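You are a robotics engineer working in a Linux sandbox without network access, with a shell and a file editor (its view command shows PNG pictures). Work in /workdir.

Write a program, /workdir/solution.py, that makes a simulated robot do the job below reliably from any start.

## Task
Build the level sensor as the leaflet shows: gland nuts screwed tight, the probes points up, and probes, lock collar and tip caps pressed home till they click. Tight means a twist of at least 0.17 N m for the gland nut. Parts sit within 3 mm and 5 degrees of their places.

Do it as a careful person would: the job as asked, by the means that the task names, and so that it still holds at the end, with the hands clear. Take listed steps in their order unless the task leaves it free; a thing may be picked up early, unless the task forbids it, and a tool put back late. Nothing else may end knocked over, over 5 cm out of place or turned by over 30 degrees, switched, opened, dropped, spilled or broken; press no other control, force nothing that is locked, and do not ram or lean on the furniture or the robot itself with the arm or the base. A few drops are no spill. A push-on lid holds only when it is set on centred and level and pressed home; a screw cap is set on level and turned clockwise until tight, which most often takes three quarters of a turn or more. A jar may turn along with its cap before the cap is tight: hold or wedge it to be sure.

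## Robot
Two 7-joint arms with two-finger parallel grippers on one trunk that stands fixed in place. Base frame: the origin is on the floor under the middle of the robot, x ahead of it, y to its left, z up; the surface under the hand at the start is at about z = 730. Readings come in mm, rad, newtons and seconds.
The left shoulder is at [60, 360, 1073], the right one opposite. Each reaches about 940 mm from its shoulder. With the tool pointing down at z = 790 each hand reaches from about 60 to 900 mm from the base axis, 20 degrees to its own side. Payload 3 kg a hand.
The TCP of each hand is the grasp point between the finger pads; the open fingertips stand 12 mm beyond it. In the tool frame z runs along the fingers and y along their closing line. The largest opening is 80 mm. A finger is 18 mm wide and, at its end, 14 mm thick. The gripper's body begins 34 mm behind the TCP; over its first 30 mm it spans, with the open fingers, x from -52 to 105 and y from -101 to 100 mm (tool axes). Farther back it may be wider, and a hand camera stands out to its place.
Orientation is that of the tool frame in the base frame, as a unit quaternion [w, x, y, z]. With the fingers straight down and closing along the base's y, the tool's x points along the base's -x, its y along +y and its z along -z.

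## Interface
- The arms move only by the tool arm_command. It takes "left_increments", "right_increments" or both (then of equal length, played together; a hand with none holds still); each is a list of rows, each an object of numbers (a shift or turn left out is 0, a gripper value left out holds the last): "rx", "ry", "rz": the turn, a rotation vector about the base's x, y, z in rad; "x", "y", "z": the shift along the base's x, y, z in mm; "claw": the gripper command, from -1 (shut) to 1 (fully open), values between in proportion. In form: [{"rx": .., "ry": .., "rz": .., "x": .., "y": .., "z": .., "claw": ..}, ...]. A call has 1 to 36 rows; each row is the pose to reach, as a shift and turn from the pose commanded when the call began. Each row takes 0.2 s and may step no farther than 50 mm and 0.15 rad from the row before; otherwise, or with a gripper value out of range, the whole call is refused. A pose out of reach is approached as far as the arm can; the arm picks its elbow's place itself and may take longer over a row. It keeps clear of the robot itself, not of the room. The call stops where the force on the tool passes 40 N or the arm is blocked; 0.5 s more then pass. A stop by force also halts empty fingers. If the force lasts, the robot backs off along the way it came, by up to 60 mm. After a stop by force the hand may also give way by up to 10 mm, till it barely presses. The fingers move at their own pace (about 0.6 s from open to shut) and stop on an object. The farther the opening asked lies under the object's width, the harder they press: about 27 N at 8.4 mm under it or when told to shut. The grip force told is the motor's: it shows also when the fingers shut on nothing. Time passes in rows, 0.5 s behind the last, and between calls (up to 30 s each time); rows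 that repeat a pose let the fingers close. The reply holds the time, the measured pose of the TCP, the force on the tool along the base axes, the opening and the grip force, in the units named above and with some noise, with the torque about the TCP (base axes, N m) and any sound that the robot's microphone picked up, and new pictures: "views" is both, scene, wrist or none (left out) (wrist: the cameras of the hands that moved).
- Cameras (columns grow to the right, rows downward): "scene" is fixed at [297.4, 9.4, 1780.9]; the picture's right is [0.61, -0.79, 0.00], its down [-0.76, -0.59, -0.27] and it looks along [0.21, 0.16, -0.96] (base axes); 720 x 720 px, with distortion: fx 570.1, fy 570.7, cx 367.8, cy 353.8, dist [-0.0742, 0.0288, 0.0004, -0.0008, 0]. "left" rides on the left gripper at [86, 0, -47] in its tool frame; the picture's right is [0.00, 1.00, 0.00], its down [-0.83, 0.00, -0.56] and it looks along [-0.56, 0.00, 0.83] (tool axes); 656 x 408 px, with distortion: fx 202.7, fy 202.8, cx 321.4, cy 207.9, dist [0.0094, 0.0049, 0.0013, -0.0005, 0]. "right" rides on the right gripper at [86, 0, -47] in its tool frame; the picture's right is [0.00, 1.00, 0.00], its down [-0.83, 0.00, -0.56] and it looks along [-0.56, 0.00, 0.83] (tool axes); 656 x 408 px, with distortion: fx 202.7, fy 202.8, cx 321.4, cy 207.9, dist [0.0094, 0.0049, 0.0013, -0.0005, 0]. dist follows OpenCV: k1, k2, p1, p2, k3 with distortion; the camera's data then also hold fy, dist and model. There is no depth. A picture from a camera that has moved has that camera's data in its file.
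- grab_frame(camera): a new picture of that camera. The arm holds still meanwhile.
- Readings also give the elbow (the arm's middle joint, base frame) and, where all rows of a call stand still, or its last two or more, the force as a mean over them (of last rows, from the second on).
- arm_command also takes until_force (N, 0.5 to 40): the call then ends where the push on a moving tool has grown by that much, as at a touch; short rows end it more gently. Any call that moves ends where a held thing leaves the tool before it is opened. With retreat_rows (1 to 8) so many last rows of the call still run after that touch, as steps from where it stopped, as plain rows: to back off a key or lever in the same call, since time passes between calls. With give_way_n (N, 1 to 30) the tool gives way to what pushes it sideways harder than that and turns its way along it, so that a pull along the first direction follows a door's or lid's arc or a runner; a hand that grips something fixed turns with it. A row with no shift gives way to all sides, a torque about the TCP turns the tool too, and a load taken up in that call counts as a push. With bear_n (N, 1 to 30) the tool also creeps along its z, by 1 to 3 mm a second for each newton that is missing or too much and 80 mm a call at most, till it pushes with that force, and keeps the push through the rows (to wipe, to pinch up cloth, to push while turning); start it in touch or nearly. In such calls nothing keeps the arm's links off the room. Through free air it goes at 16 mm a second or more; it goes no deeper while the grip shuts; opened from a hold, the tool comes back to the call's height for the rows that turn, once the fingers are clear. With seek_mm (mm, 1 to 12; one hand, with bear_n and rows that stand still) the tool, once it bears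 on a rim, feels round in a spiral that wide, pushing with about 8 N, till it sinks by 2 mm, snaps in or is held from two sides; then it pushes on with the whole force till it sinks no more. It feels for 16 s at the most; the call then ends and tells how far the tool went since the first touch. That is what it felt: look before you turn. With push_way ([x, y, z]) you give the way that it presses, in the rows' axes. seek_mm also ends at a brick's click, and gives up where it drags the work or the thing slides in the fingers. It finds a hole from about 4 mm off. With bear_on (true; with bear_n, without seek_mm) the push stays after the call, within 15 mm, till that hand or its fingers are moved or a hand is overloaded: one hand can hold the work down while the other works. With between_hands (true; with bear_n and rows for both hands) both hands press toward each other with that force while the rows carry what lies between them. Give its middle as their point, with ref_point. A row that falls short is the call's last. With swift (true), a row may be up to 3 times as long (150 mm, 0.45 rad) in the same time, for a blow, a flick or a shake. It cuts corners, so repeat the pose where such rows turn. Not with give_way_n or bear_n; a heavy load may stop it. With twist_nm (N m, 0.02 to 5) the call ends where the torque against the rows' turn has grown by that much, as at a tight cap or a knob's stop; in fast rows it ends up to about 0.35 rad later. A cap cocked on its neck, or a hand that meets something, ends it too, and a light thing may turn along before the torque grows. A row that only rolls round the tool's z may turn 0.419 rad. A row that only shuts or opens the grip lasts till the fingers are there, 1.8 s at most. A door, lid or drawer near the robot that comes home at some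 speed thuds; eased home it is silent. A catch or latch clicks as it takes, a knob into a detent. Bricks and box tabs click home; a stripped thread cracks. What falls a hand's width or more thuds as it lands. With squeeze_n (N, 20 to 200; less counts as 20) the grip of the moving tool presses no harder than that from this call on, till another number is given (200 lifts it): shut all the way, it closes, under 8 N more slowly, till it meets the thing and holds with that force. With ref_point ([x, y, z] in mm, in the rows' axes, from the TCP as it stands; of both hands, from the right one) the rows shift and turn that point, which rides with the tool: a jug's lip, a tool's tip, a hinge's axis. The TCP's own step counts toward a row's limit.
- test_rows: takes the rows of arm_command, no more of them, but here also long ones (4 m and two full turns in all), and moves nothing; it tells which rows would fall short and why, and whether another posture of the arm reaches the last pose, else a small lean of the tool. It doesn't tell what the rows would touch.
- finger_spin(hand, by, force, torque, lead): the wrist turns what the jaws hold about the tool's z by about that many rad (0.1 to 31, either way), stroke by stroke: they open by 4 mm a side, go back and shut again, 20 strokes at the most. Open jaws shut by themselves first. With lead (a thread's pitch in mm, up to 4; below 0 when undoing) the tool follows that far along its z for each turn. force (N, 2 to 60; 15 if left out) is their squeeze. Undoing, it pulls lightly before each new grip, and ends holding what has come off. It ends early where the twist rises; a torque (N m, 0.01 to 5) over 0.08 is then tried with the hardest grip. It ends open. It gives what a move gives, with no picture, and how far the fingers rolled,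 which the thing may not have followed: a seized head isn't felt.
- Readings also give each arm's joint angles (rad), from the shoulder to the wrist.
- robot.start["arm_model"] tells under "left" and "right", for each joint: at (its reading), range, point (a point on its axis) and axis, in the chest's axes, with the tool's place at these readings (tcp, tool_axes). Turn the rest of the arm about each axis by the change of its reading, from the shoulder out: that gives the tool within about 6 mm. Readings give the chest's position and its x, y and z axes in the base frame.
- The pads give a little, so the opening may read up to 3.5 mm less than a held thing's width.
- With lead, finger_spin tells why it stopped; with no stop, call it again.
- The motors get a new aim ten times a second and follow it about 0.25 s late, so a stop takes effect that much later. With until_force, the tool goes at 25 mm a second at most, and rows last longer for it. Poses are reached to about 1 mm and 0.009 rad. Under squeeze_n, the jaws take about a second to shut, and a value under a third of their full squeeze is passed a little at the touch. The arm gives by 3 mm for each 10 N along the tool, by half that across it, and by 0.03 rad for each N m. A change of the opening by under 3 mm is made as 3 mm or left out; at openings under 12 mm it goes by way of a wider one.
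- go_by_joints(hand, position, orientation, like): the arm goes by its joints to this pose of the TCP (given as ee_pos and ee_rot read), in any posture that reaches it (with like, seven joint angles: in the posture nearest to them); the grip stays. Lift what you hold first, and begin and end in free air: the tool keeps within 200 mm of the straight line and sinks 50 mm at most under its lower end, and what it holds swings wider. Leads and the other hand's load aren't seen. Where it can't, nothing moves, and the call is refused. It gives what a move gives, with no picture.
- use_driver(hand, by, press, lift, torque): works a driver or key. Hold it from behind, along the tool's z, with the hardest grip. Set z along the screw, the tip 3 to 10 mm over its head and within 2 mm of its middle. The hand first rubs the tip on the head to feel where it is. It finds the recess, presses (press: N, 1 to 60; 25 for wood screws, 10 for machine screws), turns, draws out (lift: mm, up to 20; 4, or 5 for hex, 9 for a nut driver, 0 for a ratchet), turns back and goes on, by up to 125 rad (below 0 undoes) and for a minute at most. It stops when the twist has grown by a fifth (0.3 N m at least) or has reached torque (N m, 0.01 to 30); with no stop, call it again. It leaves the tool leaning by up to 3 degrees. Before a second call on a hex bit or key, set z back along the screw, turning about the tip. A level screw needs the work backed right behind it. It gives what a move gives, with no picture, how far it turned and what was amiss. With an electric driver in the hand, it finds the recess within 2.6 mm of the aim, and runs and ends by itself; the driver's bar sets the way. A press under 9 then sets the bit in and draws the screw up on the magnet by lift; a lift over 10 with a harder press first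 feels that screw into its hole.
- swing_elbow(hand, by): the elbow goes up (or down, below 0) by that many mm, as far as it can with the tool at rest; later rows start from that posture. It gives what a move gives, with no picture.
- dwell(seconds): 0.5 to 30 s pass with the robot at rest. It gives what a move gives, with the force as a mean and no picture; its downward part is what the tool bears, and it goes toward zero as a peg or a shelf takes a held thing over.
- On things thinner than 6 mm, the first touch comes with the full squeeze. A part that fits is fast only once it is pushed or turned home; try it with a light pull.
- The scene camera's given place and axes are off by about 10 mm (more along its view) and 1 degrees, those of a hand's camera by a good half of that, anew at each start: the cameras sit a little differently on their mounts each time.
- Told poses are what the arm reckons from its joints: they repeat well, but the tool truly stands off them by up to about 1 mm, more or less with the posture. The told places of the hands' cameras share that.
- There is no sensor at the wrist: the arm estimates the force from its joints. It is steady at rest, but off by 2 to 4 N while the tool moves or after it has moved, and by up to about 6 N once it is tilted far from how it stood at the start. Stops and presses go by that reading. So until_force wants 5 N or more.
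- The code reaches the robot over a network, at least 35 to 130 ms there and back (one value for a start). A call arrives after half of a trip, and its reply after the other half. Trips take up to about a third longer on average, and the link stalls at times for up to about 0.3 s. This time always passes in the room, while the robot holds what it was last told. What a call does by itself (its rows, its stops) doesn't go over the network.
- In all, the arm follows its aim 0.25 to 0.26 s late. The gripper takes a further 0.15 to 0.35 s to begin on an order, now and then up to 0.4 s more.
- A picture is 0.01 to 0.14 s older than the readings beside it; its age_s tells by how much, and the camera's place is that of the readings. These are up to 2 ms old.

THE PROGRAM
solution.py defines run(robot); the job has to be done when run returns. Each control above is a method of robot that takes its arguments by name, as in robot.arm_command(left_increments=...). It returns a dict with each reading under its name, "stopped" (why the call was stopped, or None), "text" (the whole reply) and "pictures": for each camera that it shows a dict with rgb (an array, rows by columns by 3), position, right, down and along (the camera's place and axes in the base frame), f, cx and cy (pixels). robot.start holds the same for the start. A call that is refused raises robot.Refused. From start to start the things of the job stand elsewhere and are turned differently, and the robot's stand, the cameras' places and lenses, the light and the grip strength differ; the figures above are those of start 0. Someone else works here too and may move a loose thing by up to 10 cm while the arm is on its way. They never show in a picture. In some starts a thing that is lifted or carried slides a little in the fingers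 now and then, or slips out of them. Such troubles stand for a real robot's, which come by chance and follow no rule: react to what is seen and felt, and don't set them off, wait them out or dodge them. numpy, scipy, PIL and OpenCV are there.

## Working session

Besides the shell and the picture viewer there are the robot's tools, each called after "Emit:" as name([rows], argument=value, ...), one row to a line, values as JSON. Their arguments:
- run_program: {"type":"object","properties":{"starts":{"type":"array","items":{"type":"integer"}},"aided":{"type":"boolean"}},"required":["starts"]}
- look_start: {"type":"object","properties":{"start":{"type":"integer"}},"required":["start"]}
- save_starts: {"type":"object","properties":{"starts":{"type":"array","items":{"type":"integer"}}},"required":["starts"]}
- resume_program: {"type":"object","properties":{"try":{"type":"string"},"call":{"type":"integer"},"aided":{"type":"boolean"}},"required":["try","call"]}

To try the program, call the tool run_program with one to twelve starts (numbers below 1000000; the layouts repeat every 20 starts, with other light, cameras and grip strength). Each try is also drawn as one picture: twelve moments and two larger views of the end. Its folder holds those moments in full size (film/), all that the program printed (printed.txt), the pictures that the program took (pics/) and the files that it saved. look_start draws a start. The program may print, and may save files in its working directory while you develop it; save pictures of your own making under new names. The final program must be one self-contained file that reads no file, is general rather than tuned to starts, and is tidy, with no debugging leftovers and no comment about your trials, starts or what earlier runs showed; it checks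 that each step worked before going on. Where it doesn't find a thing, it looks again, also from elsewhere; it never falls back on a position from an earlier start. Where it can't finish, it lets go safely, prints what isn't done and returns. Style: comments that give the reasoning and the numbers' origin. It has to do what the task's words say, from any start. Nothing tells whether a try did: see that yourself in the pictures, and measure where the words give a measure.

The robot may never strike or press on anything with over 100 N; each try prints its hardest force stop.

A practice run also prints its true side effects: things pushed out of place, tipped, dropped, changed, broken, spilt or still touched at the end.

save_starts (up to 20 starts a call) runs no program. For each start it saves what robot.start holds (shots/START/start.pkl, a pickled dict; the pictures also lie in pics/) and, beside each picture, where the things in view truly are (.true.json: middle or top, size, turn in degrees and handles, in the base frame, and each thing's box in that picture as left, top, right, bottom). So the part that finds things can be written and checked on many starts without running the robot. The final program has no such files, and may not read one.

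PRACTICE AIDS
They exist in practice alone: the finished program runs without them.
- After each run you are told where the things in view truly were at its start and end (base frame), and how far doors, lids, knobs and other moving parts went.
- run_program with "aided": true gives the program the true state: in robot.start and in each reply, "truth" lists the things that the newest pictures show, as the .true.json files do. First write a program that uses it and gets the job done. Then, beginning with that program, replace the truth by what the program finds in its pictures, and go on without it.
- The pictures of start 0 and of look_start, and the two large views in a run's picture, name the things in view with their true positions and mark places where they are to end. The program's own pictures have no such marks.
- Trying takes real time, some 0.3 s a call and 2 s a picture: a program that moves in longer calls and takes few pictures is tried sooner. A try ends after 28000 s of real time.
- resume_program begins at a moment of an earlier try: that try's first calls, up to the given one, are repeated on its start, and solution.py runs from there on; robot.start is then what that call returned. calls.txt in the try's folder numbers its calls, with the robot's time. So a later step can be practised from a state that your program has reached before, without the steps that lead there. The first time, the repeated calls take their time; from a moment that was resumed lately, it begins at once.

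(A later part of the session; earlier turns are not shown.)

Emit:
run_program(starts=[71,72,73,74,75,76,78,79,83,90,97,81], aided=true)

```text
start 71: the program ran to its end; ended at 1755 s after 1073 calls; force stops 0; side effects: none; picture: runs/024_start71/film.png
truly, at the start (base frame, mm): sensor head middle [639.0, 162.0, 762.0], turned -38.0 degrees; flange gasket middle [493.0, 515.0, 753.0], turned -90.0 degrees; mounting plate middle [565.0, 515.0, 753.0], turned -90.0 degrees; yellow sleeve middle [645.0, -140.0, 800.0], turned -90.0 degrees; red sleeve middle [645.0, -195.0, 800.0], turned -90.0 degrees; green sleeve middle [645.0, -85.0, 800.0], turned -90.0 degrees; spacer bar middle [575.0, -65.0, 755.0], turned -90.0 degrees; gland nut middle [506.0, -7.0, 748.0], turned -37.0 degrees; ground probe middle [639.0, 600.0, 842.0], turned -90.0 degrees; tip cap middle [535.0, -153.0, 745.0], turned -30.0 degrees; gland nut middle [446.0, -34.0, 748.0], turned 112.0 degrees; ground probe middle [639.0, 550.0, 842.0], turned -90.0 degrees; tip cap middle [384.0, -176.0, 736.0], turned 162.0 degrees; gland nut middle [695.0, -161.0, 744.0], turned -21.0 degrees; ground probe middle [639.0, 500.0, 842.0], turned -90.0 degrees; tip cap middle [622.0, -252.0, 736.0], turned 153.0 degrees
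truly, at the end (base frame, mm): sensor head middle [478.0, 174.0, 762.0], turned 1.0 degrees; flange gasket middle [469.0, 173.0, 776.0], turned 1.0 degrees; mounting plate middle [468.0, 173.0, 780.0], turned 2.0 degrees; yellow sleeve middle [422.0, 172.0, 862.0], turned -31.0 degrees; red sleeve middle [468.0, 173.0, 862.0], turned -30.0 degrees; green sleeve middle [514.0, 175.0, 862.0], turned -37.0 degrees; spacer bar middle [468.0, 174.0, 927.0], turned 1.0 degrees; gland nut middle [514.0, 174.0, 792.0], turned -7.0 degrees; ground probe middle [422.0, 172.0, 865.0], turned -161.0 degrees; tip cap middle [514.0, 174.0, 960.0], turned -75.0 degrees; gland nut middle [468.0, 173.0, 792.0], turned 158.0 degrees; tip cap middle [468.0, 173.0, 960.0], turned -73.0 degrees; gland nut middle [422.0, 173.0, 792.0], turned -152.0 degrees; ground probe middle [514.0, 174.0, 865.0], turned -149.0 degrees; tip cap middle [422.0, 173.0, 960.0], turned 129.0 degrees; lock collar middle [468.0, 173.0, 938.0], turned 22.0 degrees
Trying again: the gland nut slipped out of the fingers.
Trying again: the probe slipped out of the fingers.
Trying again: the lock collar slipped out of the fingers.
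The level sensor is built.

start 72: the program ran to its end; ended at 2019 s after 1207 calls; force stops 0; side effects: none; picture: runs/024_start72/film.png
truly, at the start (base frame, mm): sensor head middle [571.0, 372.0, 762.0], turned -57.0 degrees; flange gasket middle [443.0, 615.0, 753.0], turned -90.0 degrees; mounting plate middle [515.0, 615.0, 753.0], turned -90.0 degrees; yellow sleeve middle [595.0, -40.0, 800.0], turned -90.0 degrees; red sleeve middle [595.0, -95.0, 800.0], turned -90.0 degrees; green sleeve middle [595.0, 15.0, 800.0], turned -90.0 degrees; spacer bar middle [525.0, 35.0, 755.0], turned -90.0 degrees; gland nut middle [402.0, 129.0, 744.0], turned 145.0 degrees; ground probe middle [589.0, 700.0, 842.0], turned -90.0 degrees; tip cap middle [496.0, -47.0, 745.0], turned -15.0 degrees; gland nut middle [452.0, 143.0, 739.0], turned -135.0 degrees; ground probe middle [589.0, 650.0, 842.0], turned -90.0 degrees; tip cap middle [387.0, -57.0, 745.0], turned -30.0 degrees; gland nut middle [644.0, -125.0, 744.0], turned -166.0 degrees; ground probe middle [590.0, 600.0, 842.0], turned -90.0 degrees; tip cap middle [645.0, -76.0, 736.0], turned 24.0 degrees
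truly, at the end (base frame, mm): sensor head middle [428.0, 245.0, 762.0], turned -1.0 degrees; flange gasket middle [419.0, 245.0, 776.0], turned 0.0 degrees; mounting plate middle [420.0, 245.0, 780.0], turned -1.0 degrees; yellow sleeve middle [373.0, 246.0, 862.0], turned -50.0 degrees; red sleeve middle [419.0, 246.0, 862.0], turned -24.0 degrees; green sleeve middle [465.0, 245.0, 862.0], turned -50.0 degrees; spacer bar middle [419.0, 245.0, 927.0], turned -1.0 degrees; gland nut middle [419.0, 245.0, 792.0], turned 165.0 degrees; ground probe middle [373.0, 246.0, 865.0], turned -150.0 degrees; tip cap middle [465.0, 245.0, 960.0], turned -81.0 degrees; gland nut middle [465.0, 245.0, 792.0], turned -124.0 degrees; tip cap middle [419.0, 245.0, 960.0], turned 160.0 degrees; gland nut middle [373.0, 246.0, 792.0], turned 136.0 degrees; ground probe middle [465.0, 245.0, 865.0], turned -151.0 degrees; tip cap middle [373.0, 246.0, 960.0], turned -15.0 degrees; lock collar middle [419.0, 245.0, 938.0], turned 19.0 degrees
Trying again: the red sleeve slipped out of the fingers.
Trying again: the red sleeve was hard to get at.
Trying again: the red sleeve slipped out of the fingers.
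Trying again: the tip cap slipped out of the fingers.
Trying again: the tip cap was hard to get at.
The level sensor is built.

start 73: the program ran to its end; ended at 1356 s after 815 calls; force stops 0; side effects: none; picture: runs/024_start73/film.png
truly, at the start (base frame, mm): sensor head middle [514.0, 194.0, 762.0], turned 3.0 degrees; flange gasket middle [393.0, 515.0, 753.0], turned -90.0 degrees; mounting plate middle [465.0, 515.0, 753.0], turned -90.0 degrees; yellow sleeve middle [545.0, -140.0, 800.0], turned -90.0 degrees; red sleeve middle [545.0, -195.0, 800.0], turned -90.0 degrees; green sleeve middle [545.0, -85.0, 800.0], turned -90.0 degrees; spacer bar middle [475.0, -65.0, 755.0], turned -90.0 degrees; gland nut middle [421.0, -81.0, 748.0], turned 0.0 degrees; ground probe middle [539.0, 600.0, 842.0], turned -90.0 degrees; tip cap middle [415.0, -161.0, 745.0], turned 80.0 degrees; gland nut middle [434.0, -10.0, 748.0], turned 9.0 degrees; ground probe middle [539.0, 550.0, 842.0], turned -90.0 degrees; tip cap middle [443.0, -239.0, 740.0], turned -91.0 degrees; gland nut middle [339.0, -199.0, 748.0], turned 150.0 degrees; ground probe middle [539.0, 500.0, 842.0], turned -90.0 degrees; tip cap middle [604.0, -112.0, 736.0], turned -9.0 degrees
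truly, at the end (base frame, mm): sensor head middle [433.0, 170.0, 762.0], turned -4.0 degrees; mounting plate middle [423.0, 170.0, 780.0], turned -4.0 degrees; yellow sleeve middle [377.0, 173.0, 862.0], turned -43.0 degrees; red sleeve middle [423.0, 170.0, 862.0], turned -42.0 degrees; green sleeve middle [470.0, 166.0, 862.0], turned -43.0 degrees; spacer bar middle [435.0, 278.0, 741.0], turned -55.0 degrees; gland nut middle [424.0, 170.0, 792.0], turned 6.0 degrees; ground probe middle [377.0, 173.0, 866.0], turned -172.0 degrees; tip cap middle [417.0, -162.0, 745.0], turned -27.0 degrees; gland nut middle [469.0, 167.0, 792.0], turned -43.0 degrees; ground probe middle [423.0, 169.0, 866.0], turned -141.0 degrees; tip cap middle [443.0, -239.0, 740.0], turned -92.0 degrees; gland nut middle [378.0, 173.0, 792.0], turned -161.0 degrees; ground probe middle [470.0, 166.0, 866.0], turned -159.0 degrees; tip cap middle [604.0, -112.0, 736.0], turned -9.0 degrees; lock collar middle [499.0, -169.0, 744.0], turned -56.0 degrees
Trying again: the spacer bar slipped out of the fingers.
Trying again: the spacer bar was hard to get at.
Trying again: the spacer bar was hard to get at.
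Trying again: the right arm found no way to where it has to go.
Trying again: the right arm found no way to where it has to go.
Trying again: the right arm found no way to where it has to go.
Trying again: the right arm found no way to where it has to go.
Trying again: the right arm found no way to where it has to go.
Trying again: the right arm found no way to where it has to go.
Trying again: the right arm found no way to where it has to go.
Trying again: the right arm found no way to where it has to go.
Trying again: the right arm found no way to where it has to go.
Trying again: the right arm found no way to where it has to go.
Trying again: the right arm found no way to where it has to go.
Trying again: the right arm found no way to where it has to go.
Trying again: the right arm found no way to where it has to go.
Trying again: the right arm found no way to where it has to go.
Trying again: the right arm found no way to where it has to go.
Trying again: the right arm found no way to where it has to go.
Trying again: the right arm found no way to where it has to go.
Could not clear the right hand: the right arm found no way to where it has to go.
Not done: spacer bar; lock collar in the middle; tip cap at the cable gland; tip cap in the middle; tip cap on the outer stud.

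start 74: the program ran to its end; ended at 2162 s after 1400 calls; force stops 0; side effects: none; picture: runs/024_start74/film.png
truly, at the start (base frame, mm): sensor head middle [699.0, 207.0, 762.0], turned -169.0 degrees; flange gasket middle [549.0, 471.0, 753.0], turned -92.0 degrees; mounting plate middle [621.0, 468.0, 753.0], turned -92.0 degrees; yellow sleeve middle [695.0, -190.0, 800.0], turned -90.0 degrees; red sleeve middle [695.0, -245.0, 800.0], turned -90.0 degrees; green sleeve middle [695.0, -135.0, 800.0], turned -90.0 degrees; spacer bar middle [625.0, -115.0, 755.0], turned -90.0 degrees; gland nut middle [525.0, -97.0, 748.0], turned 25.0 degrees; ground probe middle [699.0, 550.0, 842.0], turned -92.0 degrees; tip cap middle [601.0, -192.0, 745.0], turned 17.0 degrees; gland nut middle [545.0, -18.0, 743.0], turned -140.0 degrees; ground probe middle [697.0, 500.0, 842.0], turned -92.0 degrees; tip cap middle [457.0, -204.0, 736.0], turned -176.0 degrees; gland nut middle [690.0, -292.0, 743.0], turned -15.0 degrees; ground probe middle [695.0, 451.0, 842.0], turned -92.0 degrees; tip cap middle [636.0, -278.0, 745.0], turned 108.0 degrees
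truly, at the end (base frame, mm): sensor head middle [511.0, 136.0, 762.0], turned -180.0 degrees; flange gasket middle [520.0, 137.0, 776.0], turned 0.0 degrees; mounting plate middle [520.0, 137.0, 780.0], turned 0.0 degrees; yellow sleeve middle [566.0, 137.0, 862.0], turned -37.0 degrees; red sleeve middle [520.0, 137.0, 862.0], turned -19.0 degrees; green sleeve middle [474.0, 136.0, 862.0], turned -20.0 degrees; spacer bar middle [520.0, 137.0, 927.0], turned 0.0 degrees; gland nut middle [520.0, 136.0, 792.0], turned 43.0 degrees; ground probe middle [566.0, 137.0, 865.0], turned -164.0 degrees; tip cap middle [474.0, 136.0, 960.0], turned 131.0 degrees; gland nut middle [474.0, 136.0, 792.0], turned -144.0 degrees; ground probe middle [520.0, 136.0, 865.0], turned -152.0 degrees; tip cap middle [472.0, -374.0, 736.0], turned -120.0 degrees; gland nut middle [566.0, 136.0, 792.0], turned -72.0 degrees; ground probe middle [474.0, 136.0, 866.0], turned -132.0 degrees; tip cap middle [590.0, -434.0, 736.0], turned -44.0 degrees
Trying again: the yellow sleeve slipped out of the fingers.
Trying again: the tip cap slipped out of the fingers.
Trying again: a tip cap is nowhere to be seen.
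Trying again: a tip cap is nowhere to be seen.
Trying again: a tip cap is nowhere to be seen.
Not done: tip cap in the middle; tip cap on the outer stud.

start 75: the program ran to its end; ended at 1931 s after 1122 calls; force stops 0; side effects: none; picture: runs/024_start75/film.png
truly, at the start (base frame, mm): sensor head middle [648.0, 229.0, 762.0], turned 40.0 degrees; flange gasket middle [543.0, 465.0, 753.0], turned -90.0 degrees; mounting plate middle [615.0, 465.0, 753.0], turned -90.0 degrees; yellow sleeve middle [695.0, -190.0, 800.0], turned -90.0 degrees; red sleeve middle [695.0, -245.0, 800.0], turned -90.0 degrees; green sleeve middle [695.0, -135.0, 800.0], turned -90.0 degrees; spacer bar middle [625.0, -115.0, 755.0], turned -90.0 degrees; gland nut middle [456.0, -41.0, 739.0], turned 98.0 degrees; ground probe middle [689.0, 550.0, 842.0], turned -90.0 degrees; tip cap middle [589.0, -217.0, 745.0], turned 17.0 degrees; gland nut middle [734.0, -134.0, 748.0], turned 23.0 degrees; ground probe middle [689.0, 500.0, 842.0], turned -90.0 degrees; tip cap middle [754.0, -208.0, 736.0], turned 13.0 degrees; gland nut middle [491.0, -173.0, 748.0], turned -15.0 degrees; ground probe middle [689.0, 450.0, 842.0], turned -90.0 degrees; tip cap middle [622.0, -235.0, 745.0], turned -56.0 degrees
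truly, at the end (base frame, mm): sensor head middle [529.0, 138.0, 762.0], turned -3.0 degrees; flange gasket middle [519.0, 139.0, 776.0], turned -2.0 degrees; mounting plate middle [519.0, 139.0, 780.0], turned -2.0 degrees; yellow sleeve middle [474.0, 141.0, 862.0], turned -37.0 degrees; red sleeve middle [520.0, 139.0, 862.0], turned -22.0 degrees; green sleeve middle [565.0, 136.0, 862.0], turned -52.0 degrees; spacer bar middle [520.0, 139.0, 927.0], turned -3.0 degrees; gland nut middle [565.0, 137.0, 792.0], turned -172.0 degrees; ground probe middle [473.0, 141.0, 865.0], turned -164.0 degrees; tip cap middle [565.0, 137.0, 960.0], turned -93.0 degrees; gland nut middle [473.0, 141.0, 792.0], turned 117.0 degrees; ground probe middle [519.0, 139.0, 865.0], turned -153.0 degrees; tip cap middle [473.0, 141.0, 960.0], turned -29.0 degrees; gland nut middle [519.0, 139.0, 792.0], turned 45.0 degrees; ground probe middle [565.0, 137.0, 865.0], turned -152.0 degrees; tip cap middle [519.0, 139.0, 960.0], turned -179.0 degrees
Trying again: the sensor head slipped out of the fingers.
Trying again: the gland nut slipped out of the fingers.
Trying again: the gland nut slipped out of the fingers.
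Trying again: the gland nut was hard to get at.
Trying again: the spacer bar slipped out of the fingers.
The level sensor is built.

start 76: the program ran to its end; ended at 1622 s after 942 calls; force stops 0; side effects: none; picture: runs/024_start76/film.png
truly, at the start (base frame, mm): sensor head middle [655.0, 261.0, 762.0], turned 45.0 degrees; flange gasket middle [543.0, 515.0, 753.0], turned -90.0 degrees; mounting plate middle [615.0, 515.0, 753.0], turned -90.0 degrees; yellow sleeve middle [695.0, -140.0, 800.0], turned -90.0 degrees; red sleeve middle [695.0, -195.0, 800.0], turned -90.0 degrees; green sleeve middle [695.0, -85.0, 800.0], turned -90.0 degrees; spacer bar middle [625.0, -65.0, 755.0], turned -90.0 degrees; gland nut middle [558.0, -43.0, 748.0], turned 96.0 degrees; ground probe middle [689.0, 600.0, 842.0], turned -90.0 degrees; tip cap middle [541.0, -149.0, 745.0], turned 47.0 degrees; gland nut middle [719.0, -39.0, 748.0], turned -156.0 degrees; ground probe middle [689.0, 550.0, 842.0], turned -90.0 degrees; tip cap middle [527.0, -237.0, 736.0], turned -178.0 degrees; gland nut middle [727.0, -92.0, 748.0], turned 7.0 degrees; ground probe middle [689.0, 500.0, 842.0], turned -90.0 degrees; tip cap middle [624.0, -211.0, 745.0], turned 21.0 degrees
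truly, at the end (base frame, mm): sensor head middle [535.0, 132.0, 762.0], turned -1.0 degrees; mounting plate middle [525.0, 132.0, 780.0], turned -1.0 degrees; yellow sleeve middle [479.0, 133.0, 862.0], turned -40.0 degrees; red sleeve middle [525.0, 133.0, 862.0], turned -36.0 degrees; green sleeve middle [571.0, 132.0, 862.0], turned -131.0 degrees; spacer bar middle [525.0, 132.0, 927.0], turned 0.0 degrees; gland nut middle [571.0, 132.0, 792.0], turned 84.0 degrees; ground probe middle [479.0, 133.0, 865.0], turned -150.0 degrees; tip cap middle [571.0, 132.0, 960.0], turned -24.0 degrees; gland nut middle [525.0, 132.0, 792.0], turned 38.0 degrees; tip cap middle [479.0, 133.0, 960.0], turned -54.0 degrees; gland nut middle [479.0, 133.0, 792.0], turned 116.0 degrees; ground probe middle [571.0, 132.0, 865.0], turned -131.0 degrees; tip cap middle [525.0, 132.0, 960.0], turned -124.0 degrees; lock collar middle [525.0, 132.0, 938.0], turned -164.0 degrees
Trying again: the gland nut was hard to get at.
The level sensor is built.

start 78: the program ran to its end; ended at 1639 s after 992 calls; force stops 0; side effects: none; picture: runs/024_start78/film.png
truly, at the start (base frame, mm): sensor head middle [625.0, 140.0, 762.0], turned 25.0 degrees; flange gasket middle [543.0, 515.0, 753.0], turned -90.0 degrees; mounting plate middle [615.0, 515.0, 753.0], turned -90.0 degrees; yellow sleeve middle [695.0, -140.0, 800.0], turned -90.0 degrees; red sleeve middle [695.0, -195.0, 800.0], turned -90.0 degrees; green sleeve middle [695.0, -85.0, 800.0], turned -90.0 degrees; spacer bar middle [625.0, -65.0, 755.0], turned -90.0 degrees; gland nut middle [744.0, 14.0, 744.0], turned -176.0 degrees; ground probe middle [690.0, 600.0, 842.0], turned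 -90.0 degrees; tip cap middle [527.0, -152.0, 745.0], turned 168.0 degrees; gland nut middle [563.0, 15.0, 748.0], turned 119.0 degrees; ground probe middle [690.0, 550.0, 842.0], turned -90.0 degrees; tip cap middle [492.0, -214.0, 745.0], turned 10.0 degrees; gland nut middle [502.0, -94.0, 748.0], turned -70.0 degrees; ground probe middle [690.0, 500.0, 842.0], turned -90.0 degrees; tip cap middle [637.0, -239.0, 736.0], turned 97.0 degrees
truly, at the end (base frame, mm): sensor head middle [530.0, 140.0, 762.0], turned -1.0 degrees; mounting plate middle [521.0, 140.0, 780.0], turned 0.0 degrees; yellow sleeve middle [475.0, 141.0, 862.0], turned -40.0 degrees; red sleeve middle [521.0, 141.0, 862.0], turned -71.0 degrees; green sleeve middle [566.0, 140.0, 862.0], turned -41.0 degrees; spacer bar middle [521.0, 141.0, 927.0], turned -1.0 degrees; gland nut middle [475.0, 141.0, 792.0], turned -55.0 degrees; ground probe middle [475.0, 141.0, 865.0], turned -151.0 degrees; tip cap middle [567.0, 140.0, 960.0], turned -23.0 degrees; gland nut middle [567.0, 140.0, 792.0], turned 138.0 degrees; ground probe middle [520.0, 140.0, 865.0], turned -151.0 degrees; tip cap middle [521.0, 140.0, 960.0], turned -80.0 degrees; gland nut middle [521.0, 140.0, 792.0], turned -53.0 degrees; ground probe middle [567.0, 140.0, 865.0], turned -132.0 degrees; tip cap middle [475.0, 141.0, 960.0], turned -72.0 degrees; lock collar middle [521.0, 140.0, 938.0], turned 77.0 degrees
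Trying again: the gland nut slipped out of the fingers.
Trying again: the red sleeve slipped out of the fingers.
The level sensor is built.

start 79: the program ran to its end; ended at 1687 s after 1083 calls; force stops 0; side effects: none; picture: runs/024_start79/film.png
truly, at the start (base frame, mm): sensor head middle [618.0, 357.0, 762.0], turned 166.0 degrees; flange gasket middle [485.0, 626.0, 753.0], turned -95.0 degrees; mounting plate middle [557.0, 619.0, 753.0], turned -95.0 degrees; yellow sleeve middle [645.0, -40.0, 800.0], turned -90.0 degrees; red sleeve middle [645.0, -95.0, 800.0], turned -90.0 degrees; green sleeve middle [645.0, 15.0, 800.0], turned -90.0 degrees; spacer bar middle [575.0, 35.0, 755.0], turned -90.0 degrees; gland nut middle [464.0, 64.0, 748.0], turned -4.0 degrees; ground probe middle [639.0, 697.0, 842.0], turned -95.0 degrees; tip cap middle [547.0, -50.0, 745.0], turned -146.0 degrees; gland nut middle [720.0, 102.0, 739.0], turned 111.0 degrees; ground probe middle [634.0, 647.0, 842.0], turned -95.0 degrees; tip cap middle [437.0, -118.0, 745.0], turned -65.0 degrees; gland nut middle [505.0, -84.0, 748.0], turned 67.0 degrees; ground probe middle [630.0, 597.0, 842.0], turned -95.0 degrees; tip cap middle [557.0, -128.0, 745.0], turned 10.0 degrees
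truly, at the end (base frame, mm): sensor head middle [465.0, 190.0, 762.0], turned -180.0 degrees; mounting plate middle [475.0, 190.0, 780.0], turned 0.0 degrees; yellow sleeve middle [645.0, -40.0, 800.0], turned -90.0 degrees; red sleeve middle [645.0, -95.0, 800.0], turned -90.0 degrees; green sleeve middle [645.0, 15.0, 800.0], turned -90.0 degrees; spacer bar middle [575.0, 35.0, 755.0], turned -90.0 degrees; gland nut middle [429.0, 190.0, 792.0], turned -11.0 degrees; ground probe middle [475.0, 190.0, 865.0], turned -164.0 degrees; tip cap middle [547.0, -49.0, 745.0], turned 127.0 degrees; gland nut middle [475.0, 190.0, 792.0], turned 42.0 degrees; ground probe middle [476.0, 317.0, 732.0], turned 73.0 degrees; tip cap middle [433.0, -120.0, 745.0], turned -154.0 degrees; gland nut middle [521.0, 190.0, 792.0], turned 45.0 degrees; ground probe middle [429.0, 190.0, 865.0], turned -165.0 degrees; tip cap middle [548.0, -158.0, 736.0], turned 92.0 degrees; lock collar middle [596.0, -44.0, 744.0], turned -132.0 degrees
Trying again: the mounting plate slipped out of the fingers.
Trying again: the gland nut slipped out of the fingers.
Trying again: the gland nut slipped out of the fingers.
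Trying again: the probe slipped out of the fingers.
Trying again: the probe slipped out of the fingers.
Trying again: the probe was hard to get at.
Trying again: the probe was hard to get at.
Trying again: the probe was hard to get at.
Trying again: the probe was hard to get at.
Trying again: the right arm found no way to where it has to go.
Trying again: the right arm found no way to where it has to go.
Trying again: the right arm found no way to where it has to go.
Trying again: the right arm found no way to where it has to go.
Trying again: the right arm found no way to where it has to go.
Trying again: the right arm found no way to where it has to go.
Trying again: the right arm found no way to where it has to go.
Trying again: the right arm found no way to where it has to go.
Trying again: the right arm found no way to where it has to go.
Trying again: the right arm found no way to where it has to go.
Trying again: the right arm found no way to where it has to go.
Trying again: the right arm found no way to where it has to go.
Trying again: the right arm found no way to where it has to go.
Trying again: the right arm found no way to where it has to go.
Trying again: the right arm found no way to where it has to go.
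Trying again: the right arm found no way to where it has to go.
Trying again: the right arm found no way to where it has to go.
Could not clear the right hand: the right arm found no way to where it has to go.
Not done: probe on the outer stud; yellow sleeve on the outer stud; red sleeve in the middle; green sleeve at the cable gland; spacer bar; lock collar in the middle; tip cap at the cable gland; tip cap in the middle; tip cap on the outer stud.

start 83: the program ran to its end; ended at 1294 s after 769 calls; force stops 14, the hardest at 59 N; side effects: none; picture: runs/024_start83/film.png
truly, at the start (base frame, mm): sensor head middle [666.0, 179.0, 762.0], turned 1.0 degrees; flange gasket middle [493.0, 465.0, 753.0], turned -90.0 degrees; mounting plate middle [565.0, 465.0, 753.0], turned -90.0 degrees; yellow sleeve middle [640.0, -186.0, 800.0], turned -87.0 degrees; red sleeve middle [642.0, -241.0, 800.0], turned -87.0 degrees; green sleeve middle [637.0, -132.0, 800.0], turned -87.0 degrees; spacer bar middle [566.0, -115.0, 755.0], turned -87.0 degrees; gland nut middle [485.0, -133.0, 748.0], turned -78.0 degrees; ground probe middle [639.0, 550.0, 842.0], turned -90.0 degrees; tip cap middle [673.0, -197.0, 745.0], turned 100.0 degrees; gland nut middle [710.0, -53.0, 739.0], turned 26.0 degrees; ground probe middle [640.0, 500.0, 842.0], turned -90.0 degrees; tip cap middle [395.0, -267.0, 736.0], turned -29.0 degrees; gland nut middle [599.0, -269.0, 748.0], turned -109.0 degrees; ground probe middle [640.0, 450.0, 842.0], turned -90.0 degrees; tip cap middle [406.0, -191.0, 736.0], turned 179.0 degrees
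truly, at the end (base frame, mm): sensor head middle [448.0, 134.0, 762.0], turned 19.0 degrees; mounting plate middle [439.0, 131.0, 780.0], turned 19.0 degrees; yellow sleeve middle [640.0, -186.0, 800.0], turned -87.0 degrees; red sleeve middle [642.0, -241.0, 800.0], turned -87.0 degrees; green sleeve middle [637.0, -132.0, 800.0], turned -87.0 degrees; spacer bar middle [566.0, -115.0, 755.0], turned -87.0 degrees; gland nut middle [483.0, 146.0, 792.0], turned -12.0 degrees; ground probe middle [640.0, 550.0, 842.0], turned -90.0 degrees; tip cap middle [673.0, -197.0, 745.0], turned 101.0 degrees; gland nut middle [439.0, 131.0, 792.0], turned 141.0 degrees; ground probe middle [640.0, 500.0, 842.0], turned -90.0 degrees; tip cap middle [395.0, -267.0, 736.0], turned -29.0 degrees; gland nut middle [396.0, 116.0, 792.0], turned -15.0 degrees; ground probe middle [482.0, 146.0, 865.0], turned 72.0 degrees; tip cap middle [406.0, -191.0, 736.0], turned 179.0 degrees; lock collar middle [461.0, -224.0, 744.0], turned -33.0 degrees
ying again: the left arm was stopped: stopped in row 3 (left hand): the force on the tool passed its limit at 44 N (the readings are from after the stop); the commanded pose is now the measured one.
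Trying again: the left arm was stopped: stopped in row 2 (left hand): the force on the tool passed its limit at 44 N (the readings are from after the stop); the commanded pose is now the measured one.
Trying again: the left arm was stopped: stopped in row 2 (left hand): the force on the tool passed its limit at 43 N (the readings are from after the stop); the commanded pose is now the measured one.
Trying again: the left arm was stopped: stopped in row 2 (left hand): the force on the tool passed its limit at 55 N (the readings are from after the stop); the commanded pose is now the measured one.
Trying again: the left arm was stopped: stopped in row 2 (left hand): the force on the tool passed its limit at 50 N (the readings are from after the stop); the commanded pose is now the measured one.
Trying again: the left arm was stopped: stopped in row 2 (left hand): the force on the tool passed its limit at 44 N (the readings are from after the stop); the commanded pose is now the measured one.
Trying again: the left arm was stopped: stopped in row 2 (left hand): the force on the tool passed its limit at 41 N (the readings are from after the stop); the commanded pose is now the measured one.
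Trying again: the left arm was stopped: stopped in row 2 (left hand): the force on the tool passed its limit at 40 N (the readings are from after the stop); the commanded pose is now the measured one.
Trying again: the left arm was stopped: stopped in row 2 (left hand): the force on the tool passed its limit at 41 N (the readings are from after the stop); the commanded pose is now the measured one.
Trying again: the left arm was stopped: stopped in row 2 (left hand): the force on the tool passed its limit at 41 N (the readings are from after the stop); the commanded pose is now the measured one.
Trying again: the left arm was stopped: stopped in row 2 (left hand): the force on the tool passed its limit at 59 N (the readings are from after the stop); the commanded pose is now the measured one.
Not done: probe at the cable gland; probe in the middle; probe on the outer stud; yellow sleeve on the outer stud; red sleeve in the middle; green sleeve at the cable gland; spacer bar; lock collar in the middle; tip cap at the cable gland; tip cap in the middle; tip cap on the outer stud.

start 90: the program ran to its end; ended at 2030 s after 1258 calls; force stops 1, the hardest at 40 N; side effects: none; picture: runs/024_start90/film.png
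truly, at the start (base frame, mm): sensor head middle [565.0, 301.0, 762.0], turned 53.0 degrees; flange gasket middle [449.0, 565.0, 753.0], turned -90.0 degrees; mounting plate middle [521.0, 565.0, 753.0], turned -90.0 degrees; yellow sleeve middle [595.0, -90.0, 800.0], turned -90.0 degrees; red sleeve middle [595.0, -145.0, 800.0], turned -90.0 degrees; green sleeve middle [595.0, -35.0, 800.0], turned -90.0 degrees; spacer bar middle [525.0, -15.0, 755.0], turned -90.0 degrees; gland nut middle [463.0, 80.0, 744.0], turned 96.0 degrees; ground probe middle [595.0, 649.0, 842.0], turned -90.0 degrees; tip cap middle [627.0, -109.0, 745.0], turned 32.0 degrees; gland nut middle [418.0, 88.0, 739.0], turned -177.0 degrees; ground probe middle [595.0, 599.0, 842.0], turned -90.0 degrees; tip cap middle [481.0, -66.0, 745.0], turned -159.0 degrees; gland nut middle [398.0, -172.0, 748.0], turned -30.0 degrees; ground probe middle [595.0, 549.0, 842.0], turned -90.0 degrees; tip cap middle [548.0, -179.0, 745.0], turned -165.0 degrees
truly, at the end (base frame, mm): sensor head middle [428.0, 218.0, 762.0], turned -1.0 degrees; flange gasket middle [419.0, 218.0, 776.0], turned -1.0 degrees; mounting plate middle [419.0, 218.0, 780.0], turned 0.0 degrees; yellow sleeve middle [373.0, 219.0, 862.0], turned -32.0 degrees; red sleeve middle [419.0, 218.0, 862.0], turned -50.0 degrees; green sleeve middle [465.0, 218.0, 862.0], turned -71.0 degrees; spacer bar middle [419.0, 218.0, 927.0], turned -1.0 degrees; gland nut middle [419.0, 218.0, 792.0], turned 127.0 degrees; ground probe middle [373.0, 219.0, 865.0], turned -169.0 degrees; tip cap middle [419.0, 218.0, 960.0], turned 176.0 degrees; gland nut middle [465.0, 218.0, 792.0], turned 147.0 degrees; tip cap middle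 [465.0, 218.0, 960.0], turned 3.0 degrees; gland nut middle [373.0, 219.0, 792.0], turned -52.0 degrees; ground probe middle [465.0, 218.0, 865.0], turned -163.0 degrees; tip cap middle [373.0, 219.0, 960.0], turned -62.0 degrees; lock collar middle [419.0, 218.0, 938.0], turned 54.0 degrees
Trying again: the gasket slipped out of the fingers.
Trying again: the gasket was hard to get at.
Trying again: the probe slipped out of the fingers.
Trying again: the lock collar slipped out of the fingers.
Trying again: the tip cap slipped out of the fingers.
Trying again: the tip cap is no longer where it was.
The level sensor is built.

start 97: the program ran to its end; ended at 1988 s after 1164 calls; force stops 1, the hardest at 40 N; side effects: none; picture: runs/024_start97/film.png
truly, at the start (base frame, mm): sensor head middle [608.0, 250.0, 762.0], turned -146.0 degrees; flange gasket middle [548.0, 575.0, 753.0], turned -95.0 degrees; mounting plate middle [620.0, 569.0, 753.0], turned -95.0 degrees; yellow sleeve middle [695.0, -90.0, 800.0], turned -90.0 degrees; red sleeve middle [695.0, -145.0, 800.0], turned -90.0 degrees; green sleeve middle [695.0, -35.0, 800.0], turned -90.0 degrees; spacer bar middle [625.0, -15.0, 755.0], turned -90.0 degrees; gland nut middle [783.0, 42.0, 739.0], turned -159.0 degrees; ground probe middle [702.0, 646.0, 842.0], turned -95.0 degrees; tip cap middle [533.0, -115.0, 750.0], turned -90.0 degrees; gland nut middle [464.0, 4.0, 743.0], turned 21.0 degrees; ground probe middle [697.0, 596.0, 842.0], turned -95.0 degrees; tip cap middle [654.0, -197.0, 736.0], turned -110.0 degrees; gland nut middle [756.0, -69.0, 742.0], turned -96.0 degrees; ground probe middle [693.0, 547.0, 842.0], turned -95.0 degrees; tip cap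 middle [481.0, -74.0, 745.0], turned 100.0 degrees
truly, at the end (base frame, mm): sensor head middle [511.0, 141.0, 762.0], turned 177.0 degrees; mounting plate middle [521.0, 140.0, 780.0], turned -3.0 degrees; yellow sleeve middle [566.0, 137.0, 862.0], turned -44.0 degrees; red sleeve middle [520.0, 140.0, 862.0], turned -32.0 degrees; green sleeve middle [475.0, 143.0, 862.0], turned -42.0 degrees; spacer bar middle [520.0, 140.0, 927.0], turned -3.0 degrees; gland nut middle [521.0, 140.0, 792.0], turned -46.0 degrees; ground probe middle [567.0, 137.0, 865.0], turned 73.0 degrees; tip cap middle [521.0, 140.0, 960.0], turned -39.0 degrees; gland nut middle [475.0, 143.0, 792.0], turned 94.0 degrees; tip cap middle [566.0, 137.0, 960.0], turned 103.0 degrees; gland nut middle [566.0, 137.0, 792.0], turned 161.0 degrees; ground probe middle [475.0, 143.0, 865.0], turned -131.0 degrees; tip cap middle [475.0, 143.0, 960.0], turned 165.0 degrees; lock collar middle [521.0, 140.0, 938.0], turned -157.0 degrees
Trying again: the probe slipped out of the fingers.
Trying again: the probe on the outer stud did not click.
Trying again: the probe on the outer stud did not click.
Trying again: the probe on the outer stud did not click.
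Trying again: the tip cap slipped out of the fingers.
Trying again: the tip cap slipped out of the fingers.
The level sensor is built.

start 81: the program ran to its end; ended at 2437 s after 1354 calls; force stops 0; side effects: none; picture: runs/024_start81/film.png
truly, at the start (base frame, mm): sensor head middle [709.0, 312.0, 762.0], turned 134.0 degrees; flange gasket middle [543.0, 615.0, 753.0], turned -90.0 degrees; mounting plate middle [615.0, 615.0, 753.0], turned -90.0 degrees; yellow sleeve middle [695.0, -40.0, 800.0], turned -90.0 degrees; red sleeve middle [695.0, -95.0, 800.0], turned -90.0 degrees; green sleeve middle [695.0, 15.0, 800.0], turned -90.0 degrees; spacer bar middle [625.0, 35.0, 755.0], turned -90.0 degrees; gland nut middle [478.0, 83.0, 748.0], turned 16.0 degrees; ground probe middle [689.0, 700.0, 842.0], turned -90.0 degrees; tip cap middle [576.0, -28.0, 745.0], turned 7.0 degrees; gland nut middle [714.0, 60.0, 748.0], turned 98.0 degrees; ground probe middle [689.0, 650.0, 842.0], turned -90.0 degrees; tip cap middle [731.0, -141.0, 736.0], turned -96.0 degrees; gland nut middle [639.0, -145.0, 742.0], turned -180.0 degrees; ground probe middle [689.0, 600.0, 842.0], turned -90.0 degrees; tip cap middle [452.0, -82.0, 736.0], turned 124.0 degrees
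truly, at the end (base frame, mm): sensor head middle [507.0, 188.0, 762.0], turned 178.0 degrees; flange gasket middle [517.0, 188.0, 776.0], turned -2.0 degrees; mounting plate middle [517.0, 188.0, 780.0], turned -2.0 degrees; yellow sleeve middle [563.0, 185.0, 862.0], turned -52.0 degrees; red sleeve middle [517.0, 188.0, 862.0], turned -50.0 degrees; green sleeve middle [559.0, 132.0, 736.0], turned -84.0 degrees; spacer bar middle [625.0, 35.0, 755.0], turned -90.0 degrees; gland nut middle [471.0, 190.0, 792.0], turned -24.0 degrees; ground probe middle [563.0, 185.0, 865.0], turned -163.0 degrees; tip cap middle [579.0, -27.0, 745.0], turned 24.0 degrees; gland nut middle [517.0, 188.0, 792.0], turned 53.0 degrees; ground probe middle [517.0, 188.0, 865.0], turned -170.0 degrees; tip cap middle [731.0, -141.0, 736.0], turned -96.0 degrees; gland nut middle [563.0, 186.0, 792.0], turned -101.0 degrees; ground probe middle [471.0, 190.0, 865.0], turned -163.0 degrees; tip cap middle [452.0, -82.0, 736.0], turned 124.0 degrees
Trying again: the gland nut slipped out of the fingers.
Trying again: the red sleeve slipped out of the fingers.
Trying again: the red sleeve slipped out of the fingers.
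Trying again: the green sleeve slipped out of the fingers.
Trying again: the green sleeve was hard to get at.
Trying again: the green sleeve was hard to get at.
Trying again: the left arm found no way to where it has to go.
Trying again: the green sleeve was hard to get at.
Trying again: the left arm found no way to where it has to go.
Trying again: the left arm found no way to where it has to go.
Trying again: the left arm found no way to where it has to go.
Trying again: the left arm found no way to where it has to go.
Trying again: the left arm found no way to where it has to go.
Trying again: the left arm found no way to where it has to go.
Trying again: the left arm found no way to where it has to go.
Trying again: the left arm found no way to where it has to go.
Trying again: the left arm found no way to where it has to go.
Trying again: the left arm found no way to where it has to go.
Trying again: the left arm found no way to where it has to go.
Trying again: the left arm found no way to where it has to go.
Trying again: the left arm found no way to where it has to go.
Trying again: the left arm found no way to where it has to go.
Trying again: the left arm found no way to where it has to go.
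Not done: green sleeve at the cable gland; spacer bar; lock collar in the middle; tip cap at the cable gland; tip cap in the middle; tip cap on the outer stud.
```

```bash
cd /workdir; grep -v 'test:' runs/024_start83/log.txt | awk '/== probe at the cable gland go 0/{f=1} f' | head -70 | cut -c1-210
```

```text
 970.5 #501 == probe at the cable gland go 0 
 978.9 #506   look v089 left [492.9 107.2 856. ] 0 0 q [ 0.1  0.3  0.4  2.4 -0.2  0.5  0.7]
 982.2 #509   look v090 left [475.8  82.1 856.5] -75 0 q [-0.   0.3  0.6  2.4 -0.3  0.5 -0.5]
 982.2 #509   track True [468.7 107.9 730. ] -0.3
 987.2 #513   look v091 left [645.7 427.2 958.6] -75 0 q [-0.5  0.3  0.4  2.  -0.1  0.9 -1.3]
 990.7 #516   look v092 left [664.4 450.2 958.1] -0 -0 q [-0.4  0.3  0.2  2.  -0.1  0.9 -0.1]
 995.8 #521   look v093 left [645.  474.7 958.2] 75 0 q [-0.2  0.3  0.   2.  -0.   0.9  1.1]
 995.8 #521   best 0.69 probe [639.  450.7 842.5] t0 err [-1.   0.7  0.5] truetilt 0
 995.8 #521   plan left probe 241 1
 995.8 #521   pick probe [639.  450.7 842.5] t0 
1004.2 #527   look v094 left [638.8 450.9 945. ] -30 -0 q [-0.4  0.3  0.3  2.1 -0.1  0.8 -0.6]
1004.2 #527     fit(pick) 0.75 probe d [ 0.2 -0.   0. ] 
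1010.5 #532   take probe [639.4 451.1 842.5] t0 left gap 3.4 stance [639.2 451.2 923.2] -30 -0 -0 grip [  0.9   0.  180.2] up -0
1010.5 #532   offer 
1012.2 #536     INJECTED DROP probe [578.2, 284.2, 941.6]
1017.7 #537 MISHAP in follow the probe slipped out of the fingers
1017.7 #537 == probe at the cable gland go 1 
1017.7 #537   search probe [577.7 284.1 860.9] t0 {'everywhere': False}
1023.2 #542   look v095 left [ 361.5  451.9 1109.2] -0 -0 q [-0.6 -0.8  0.2  2.7  0.2  1.3 -0.5]
1025.9 #545   look v096 right [ 361.1  -97.6 1110.4] 0 0 q [ 0.5 -0.5  0.2  2.5  0.1  1.2  0.6]
1032.9 #551   look v097 left [602.9 285.2 980. ] 0 -0 q [-0.5  0.1  0.6  2.2 -0.1  0.9  0.2]
1036.2 #554   look v098 left [584.  259.4 979.4] -75 -0 q [-0.5  0.1  0.7  2.2 -0.1  0.8 -1.1]
1039.6 #557   look v099 left [556.4 271.5 979.7] -150 0 q [-0.6 -0.   0.7  2.3  0.   0.8 -2.4]
1047.3 #560   look v100 left [584.2 308.8 979.1] 75 0 q [-0.6  0.1  0.7  2.3 -0.1  0.8  1.5]
1047.3 #560   best 0.77 probe [550.3 241.1 732. ] t90 err [-0.7  1.1  0. ] truetilt 90
1047.3 #560   best 0.35 probe [474.3 144.3 775.5] t90 err [-76.7 -95.7  43.5] truetilt 90
1047.3 #560   best 0.45 probe [406.3  97.6 795.9] t129 err [-144.7 -142.4   63.9] truetilt 90
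1047.3 #560   best 0.46 probe [445.8 119.2 814.1] t129 err [-105.2 -120.8   82.1] truetilt 90
1047.3 #560   best 0.38 probe [458.9 144.9 836.9] t128 err [-92.1 -95.1 104.9] truetilt 90
1047.3 #560   best 0.22 probe [622.2 441.8 842.5] t0 err [-17.8 -58.2   0.5] truetilt 0
1047.3 #560   best 0.62 probe [639.5 501.4 842.5] t0 err [-0.5  1.4  0.5] truetilt 0
1052.0 #563   look v101 left [562.5 262.6 816.9] 60 -0 q [-0.4  0.4  0.6  2.3 -0.5  0.5  1.6]
1055.3 #566     swing_elbow 0 [574.6, 234.3, 817.5] [1.1, 0.7, -0.9] 79.6 None  
1056.9 #567   look v102 left [574.6 234.3 817.5] -15 0 q [-0.1  0.4  0.3  2.3 -0.3  0.5  0.2]
1060.2 #570   look v103 left [549.7 216.2 816.8] -90 -0 q [-0.3  0.4  0.5  2.3 -0.5  0.5 -1. ]
1060.2 #570   best 0.54 probe [550.9 239.4 732. ] t90 err [-0.1 -0.6  0. ] truetilt 90
1062.3 #573   look v104 left [594.8 304.7 767. ] -90 -0 q [-0.4  0.6  0.4  2.2 -0.6  0.4 -1.1]
1065.7 #576   look v105 left [617.7 321.9 766.9] -15 0 q [-0.1  0.6  0.2  2.1 -0.2  0.4 -0. ]
1069.5 #580   look v106 left [531.6 142.8 822.7] -15 0 q [ 0.2  0.4  0.3  2.3 -0.2  0.5  0.3]
1072.8 #583   look v107 left [508.3 125.6 822.5] -90 0 q [-0.1  0.4  0.5  2.4 -0.4  0.5 -0.8]
1072.8 #583   ends 1.06 probe [550.9 239.4 732. ] t90 err [-0.1 -0.6  0. ] truetilt 90 
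1074.8 #586   look v108 left [468.   82.6 855.9] -90 0 q [-0.1  0.3  0.6  2.4 -0.3  0.5 -0.7]
1078.1 #589   look v109 left [493.1 101.5 855.7] -15 -0 q [ 0.1  0.3  0.4  2.4 -0.2  0.5  0.4]
1078.1 #589   track True [468.6 107.6 730. ] -0.3
1078.1 #589   found_in None clicks 0 0
1078.1 #589   plan left probe 59 24
1078.1 #589   pick probe [550.9 239.4 732. ] t90 
1086.2 #594   look v110 left [559.  255.3 764.5] 64 -0 q [ 0.2  0.5  0.   2.3 -0.1  0.3  1.4]
1086.2 #594     fit(pick) 0.54 probe d [-0.2  0.1  0. ] 
1089.5 #598     arm_command 8 [558.7, 255.8, 742.2] [2.5, 0.2, 0.6] 15.8 stopped in row 7 (left hand): TOUCH  
1093.0 #599   take probe [550.8 239.4 732. ] t90 left gap 2.8 stance [558.7 255.6 742.2] 64 -0 0 grip [-81.4   0.   10.5] up 90
1093.0 #599   offer 
1094.8 #602     arm_command 0 [540.7, 191.5, 796.2] [3.8, 0.2, 0.6] 0.0 stopped in row 10 (left hand): the held thing left the tool; the commanded pose is now the measured one  
1099.4 #603 MISHAP in follow the probe slipped out of the fingers
1099.4 #603 == probe at the cable gland go 2 
1099.4 #603   search probe [520.7 191.1 790.9] t75 {'everywhere': False}
1105.0 #608   look v111 left [ 374.7  376.7 1110. ] 0 0 q [-0.2 -0.8  0.1  2.7  0.1  1.3 -0.1]
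1107.5 #611   look v112 right [ 374.9 -173.4 1110. ] -0 0 q [ 0.5 -0.6  0.   2.5  0.   1.2  0.5]
1112.8 #616   look v113 left [545.8 191.  979.3] 0 -0 q [-0.1  0.   0.5  2.3 -0.   0.8  0.3]
1116.2 #619   look v114 left [527.2 166.8 980. ] -75 0 q [-0.1 -0.   0.5  2.3  0.   0.8 -0.9]
1119.5 #622   look v115 left [498.9 178.6 979.1] -150 -0 q [-0.  -0.1  0.4  2.4  0.1  0.8 -2.3]
1127.3 #625   look v116 left [527.2 215.7 979.3] 75 0 q [-0.2 -0.1  0.5  2.4  0.   0.8  1.6]
1127.3 #625   best 0.75 probe [521.5 197.4 732. ] t90 err [-1.5  0.4  0. ] truetilt 90
1127.3 #625   best 0.26 probe [550.9 -18.3 808.3] t137 err [  27.9 -215.3   76.3] truetilt 90
1127.3 #625   best 0.32 probe [460.3  84.8 785. ] t90 err [ -62.7 -112.2   53. ] truetilt 90
1127.3 #625   best 0.23 probe [417.8  91.9 793.9] t135 err [-105.2 -105.1   61.9] truetilt 90
1127.3 #625   best 0.23 probe [438.1 437.  741. ] t90 err [-201.9  -63.  -101. ] truetilt 0
1131.5 #628   look v117 left [533.6 219.2 822.2] 60 -0 q [-0.1  0.3  0.4  2.4 -0.3  0.4  1.6]
1134.9 #631   look v118 left [545.9 190.5 821.4] -15 -0 q [-0.3  0.5  0.6  2.3 -0.5  0.5  0.4]
1138.2 #634     swing_elbow 0 [521.4, 172.1, 821.9] [2.1, 0.4, 0.5] 80.0 None  
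```

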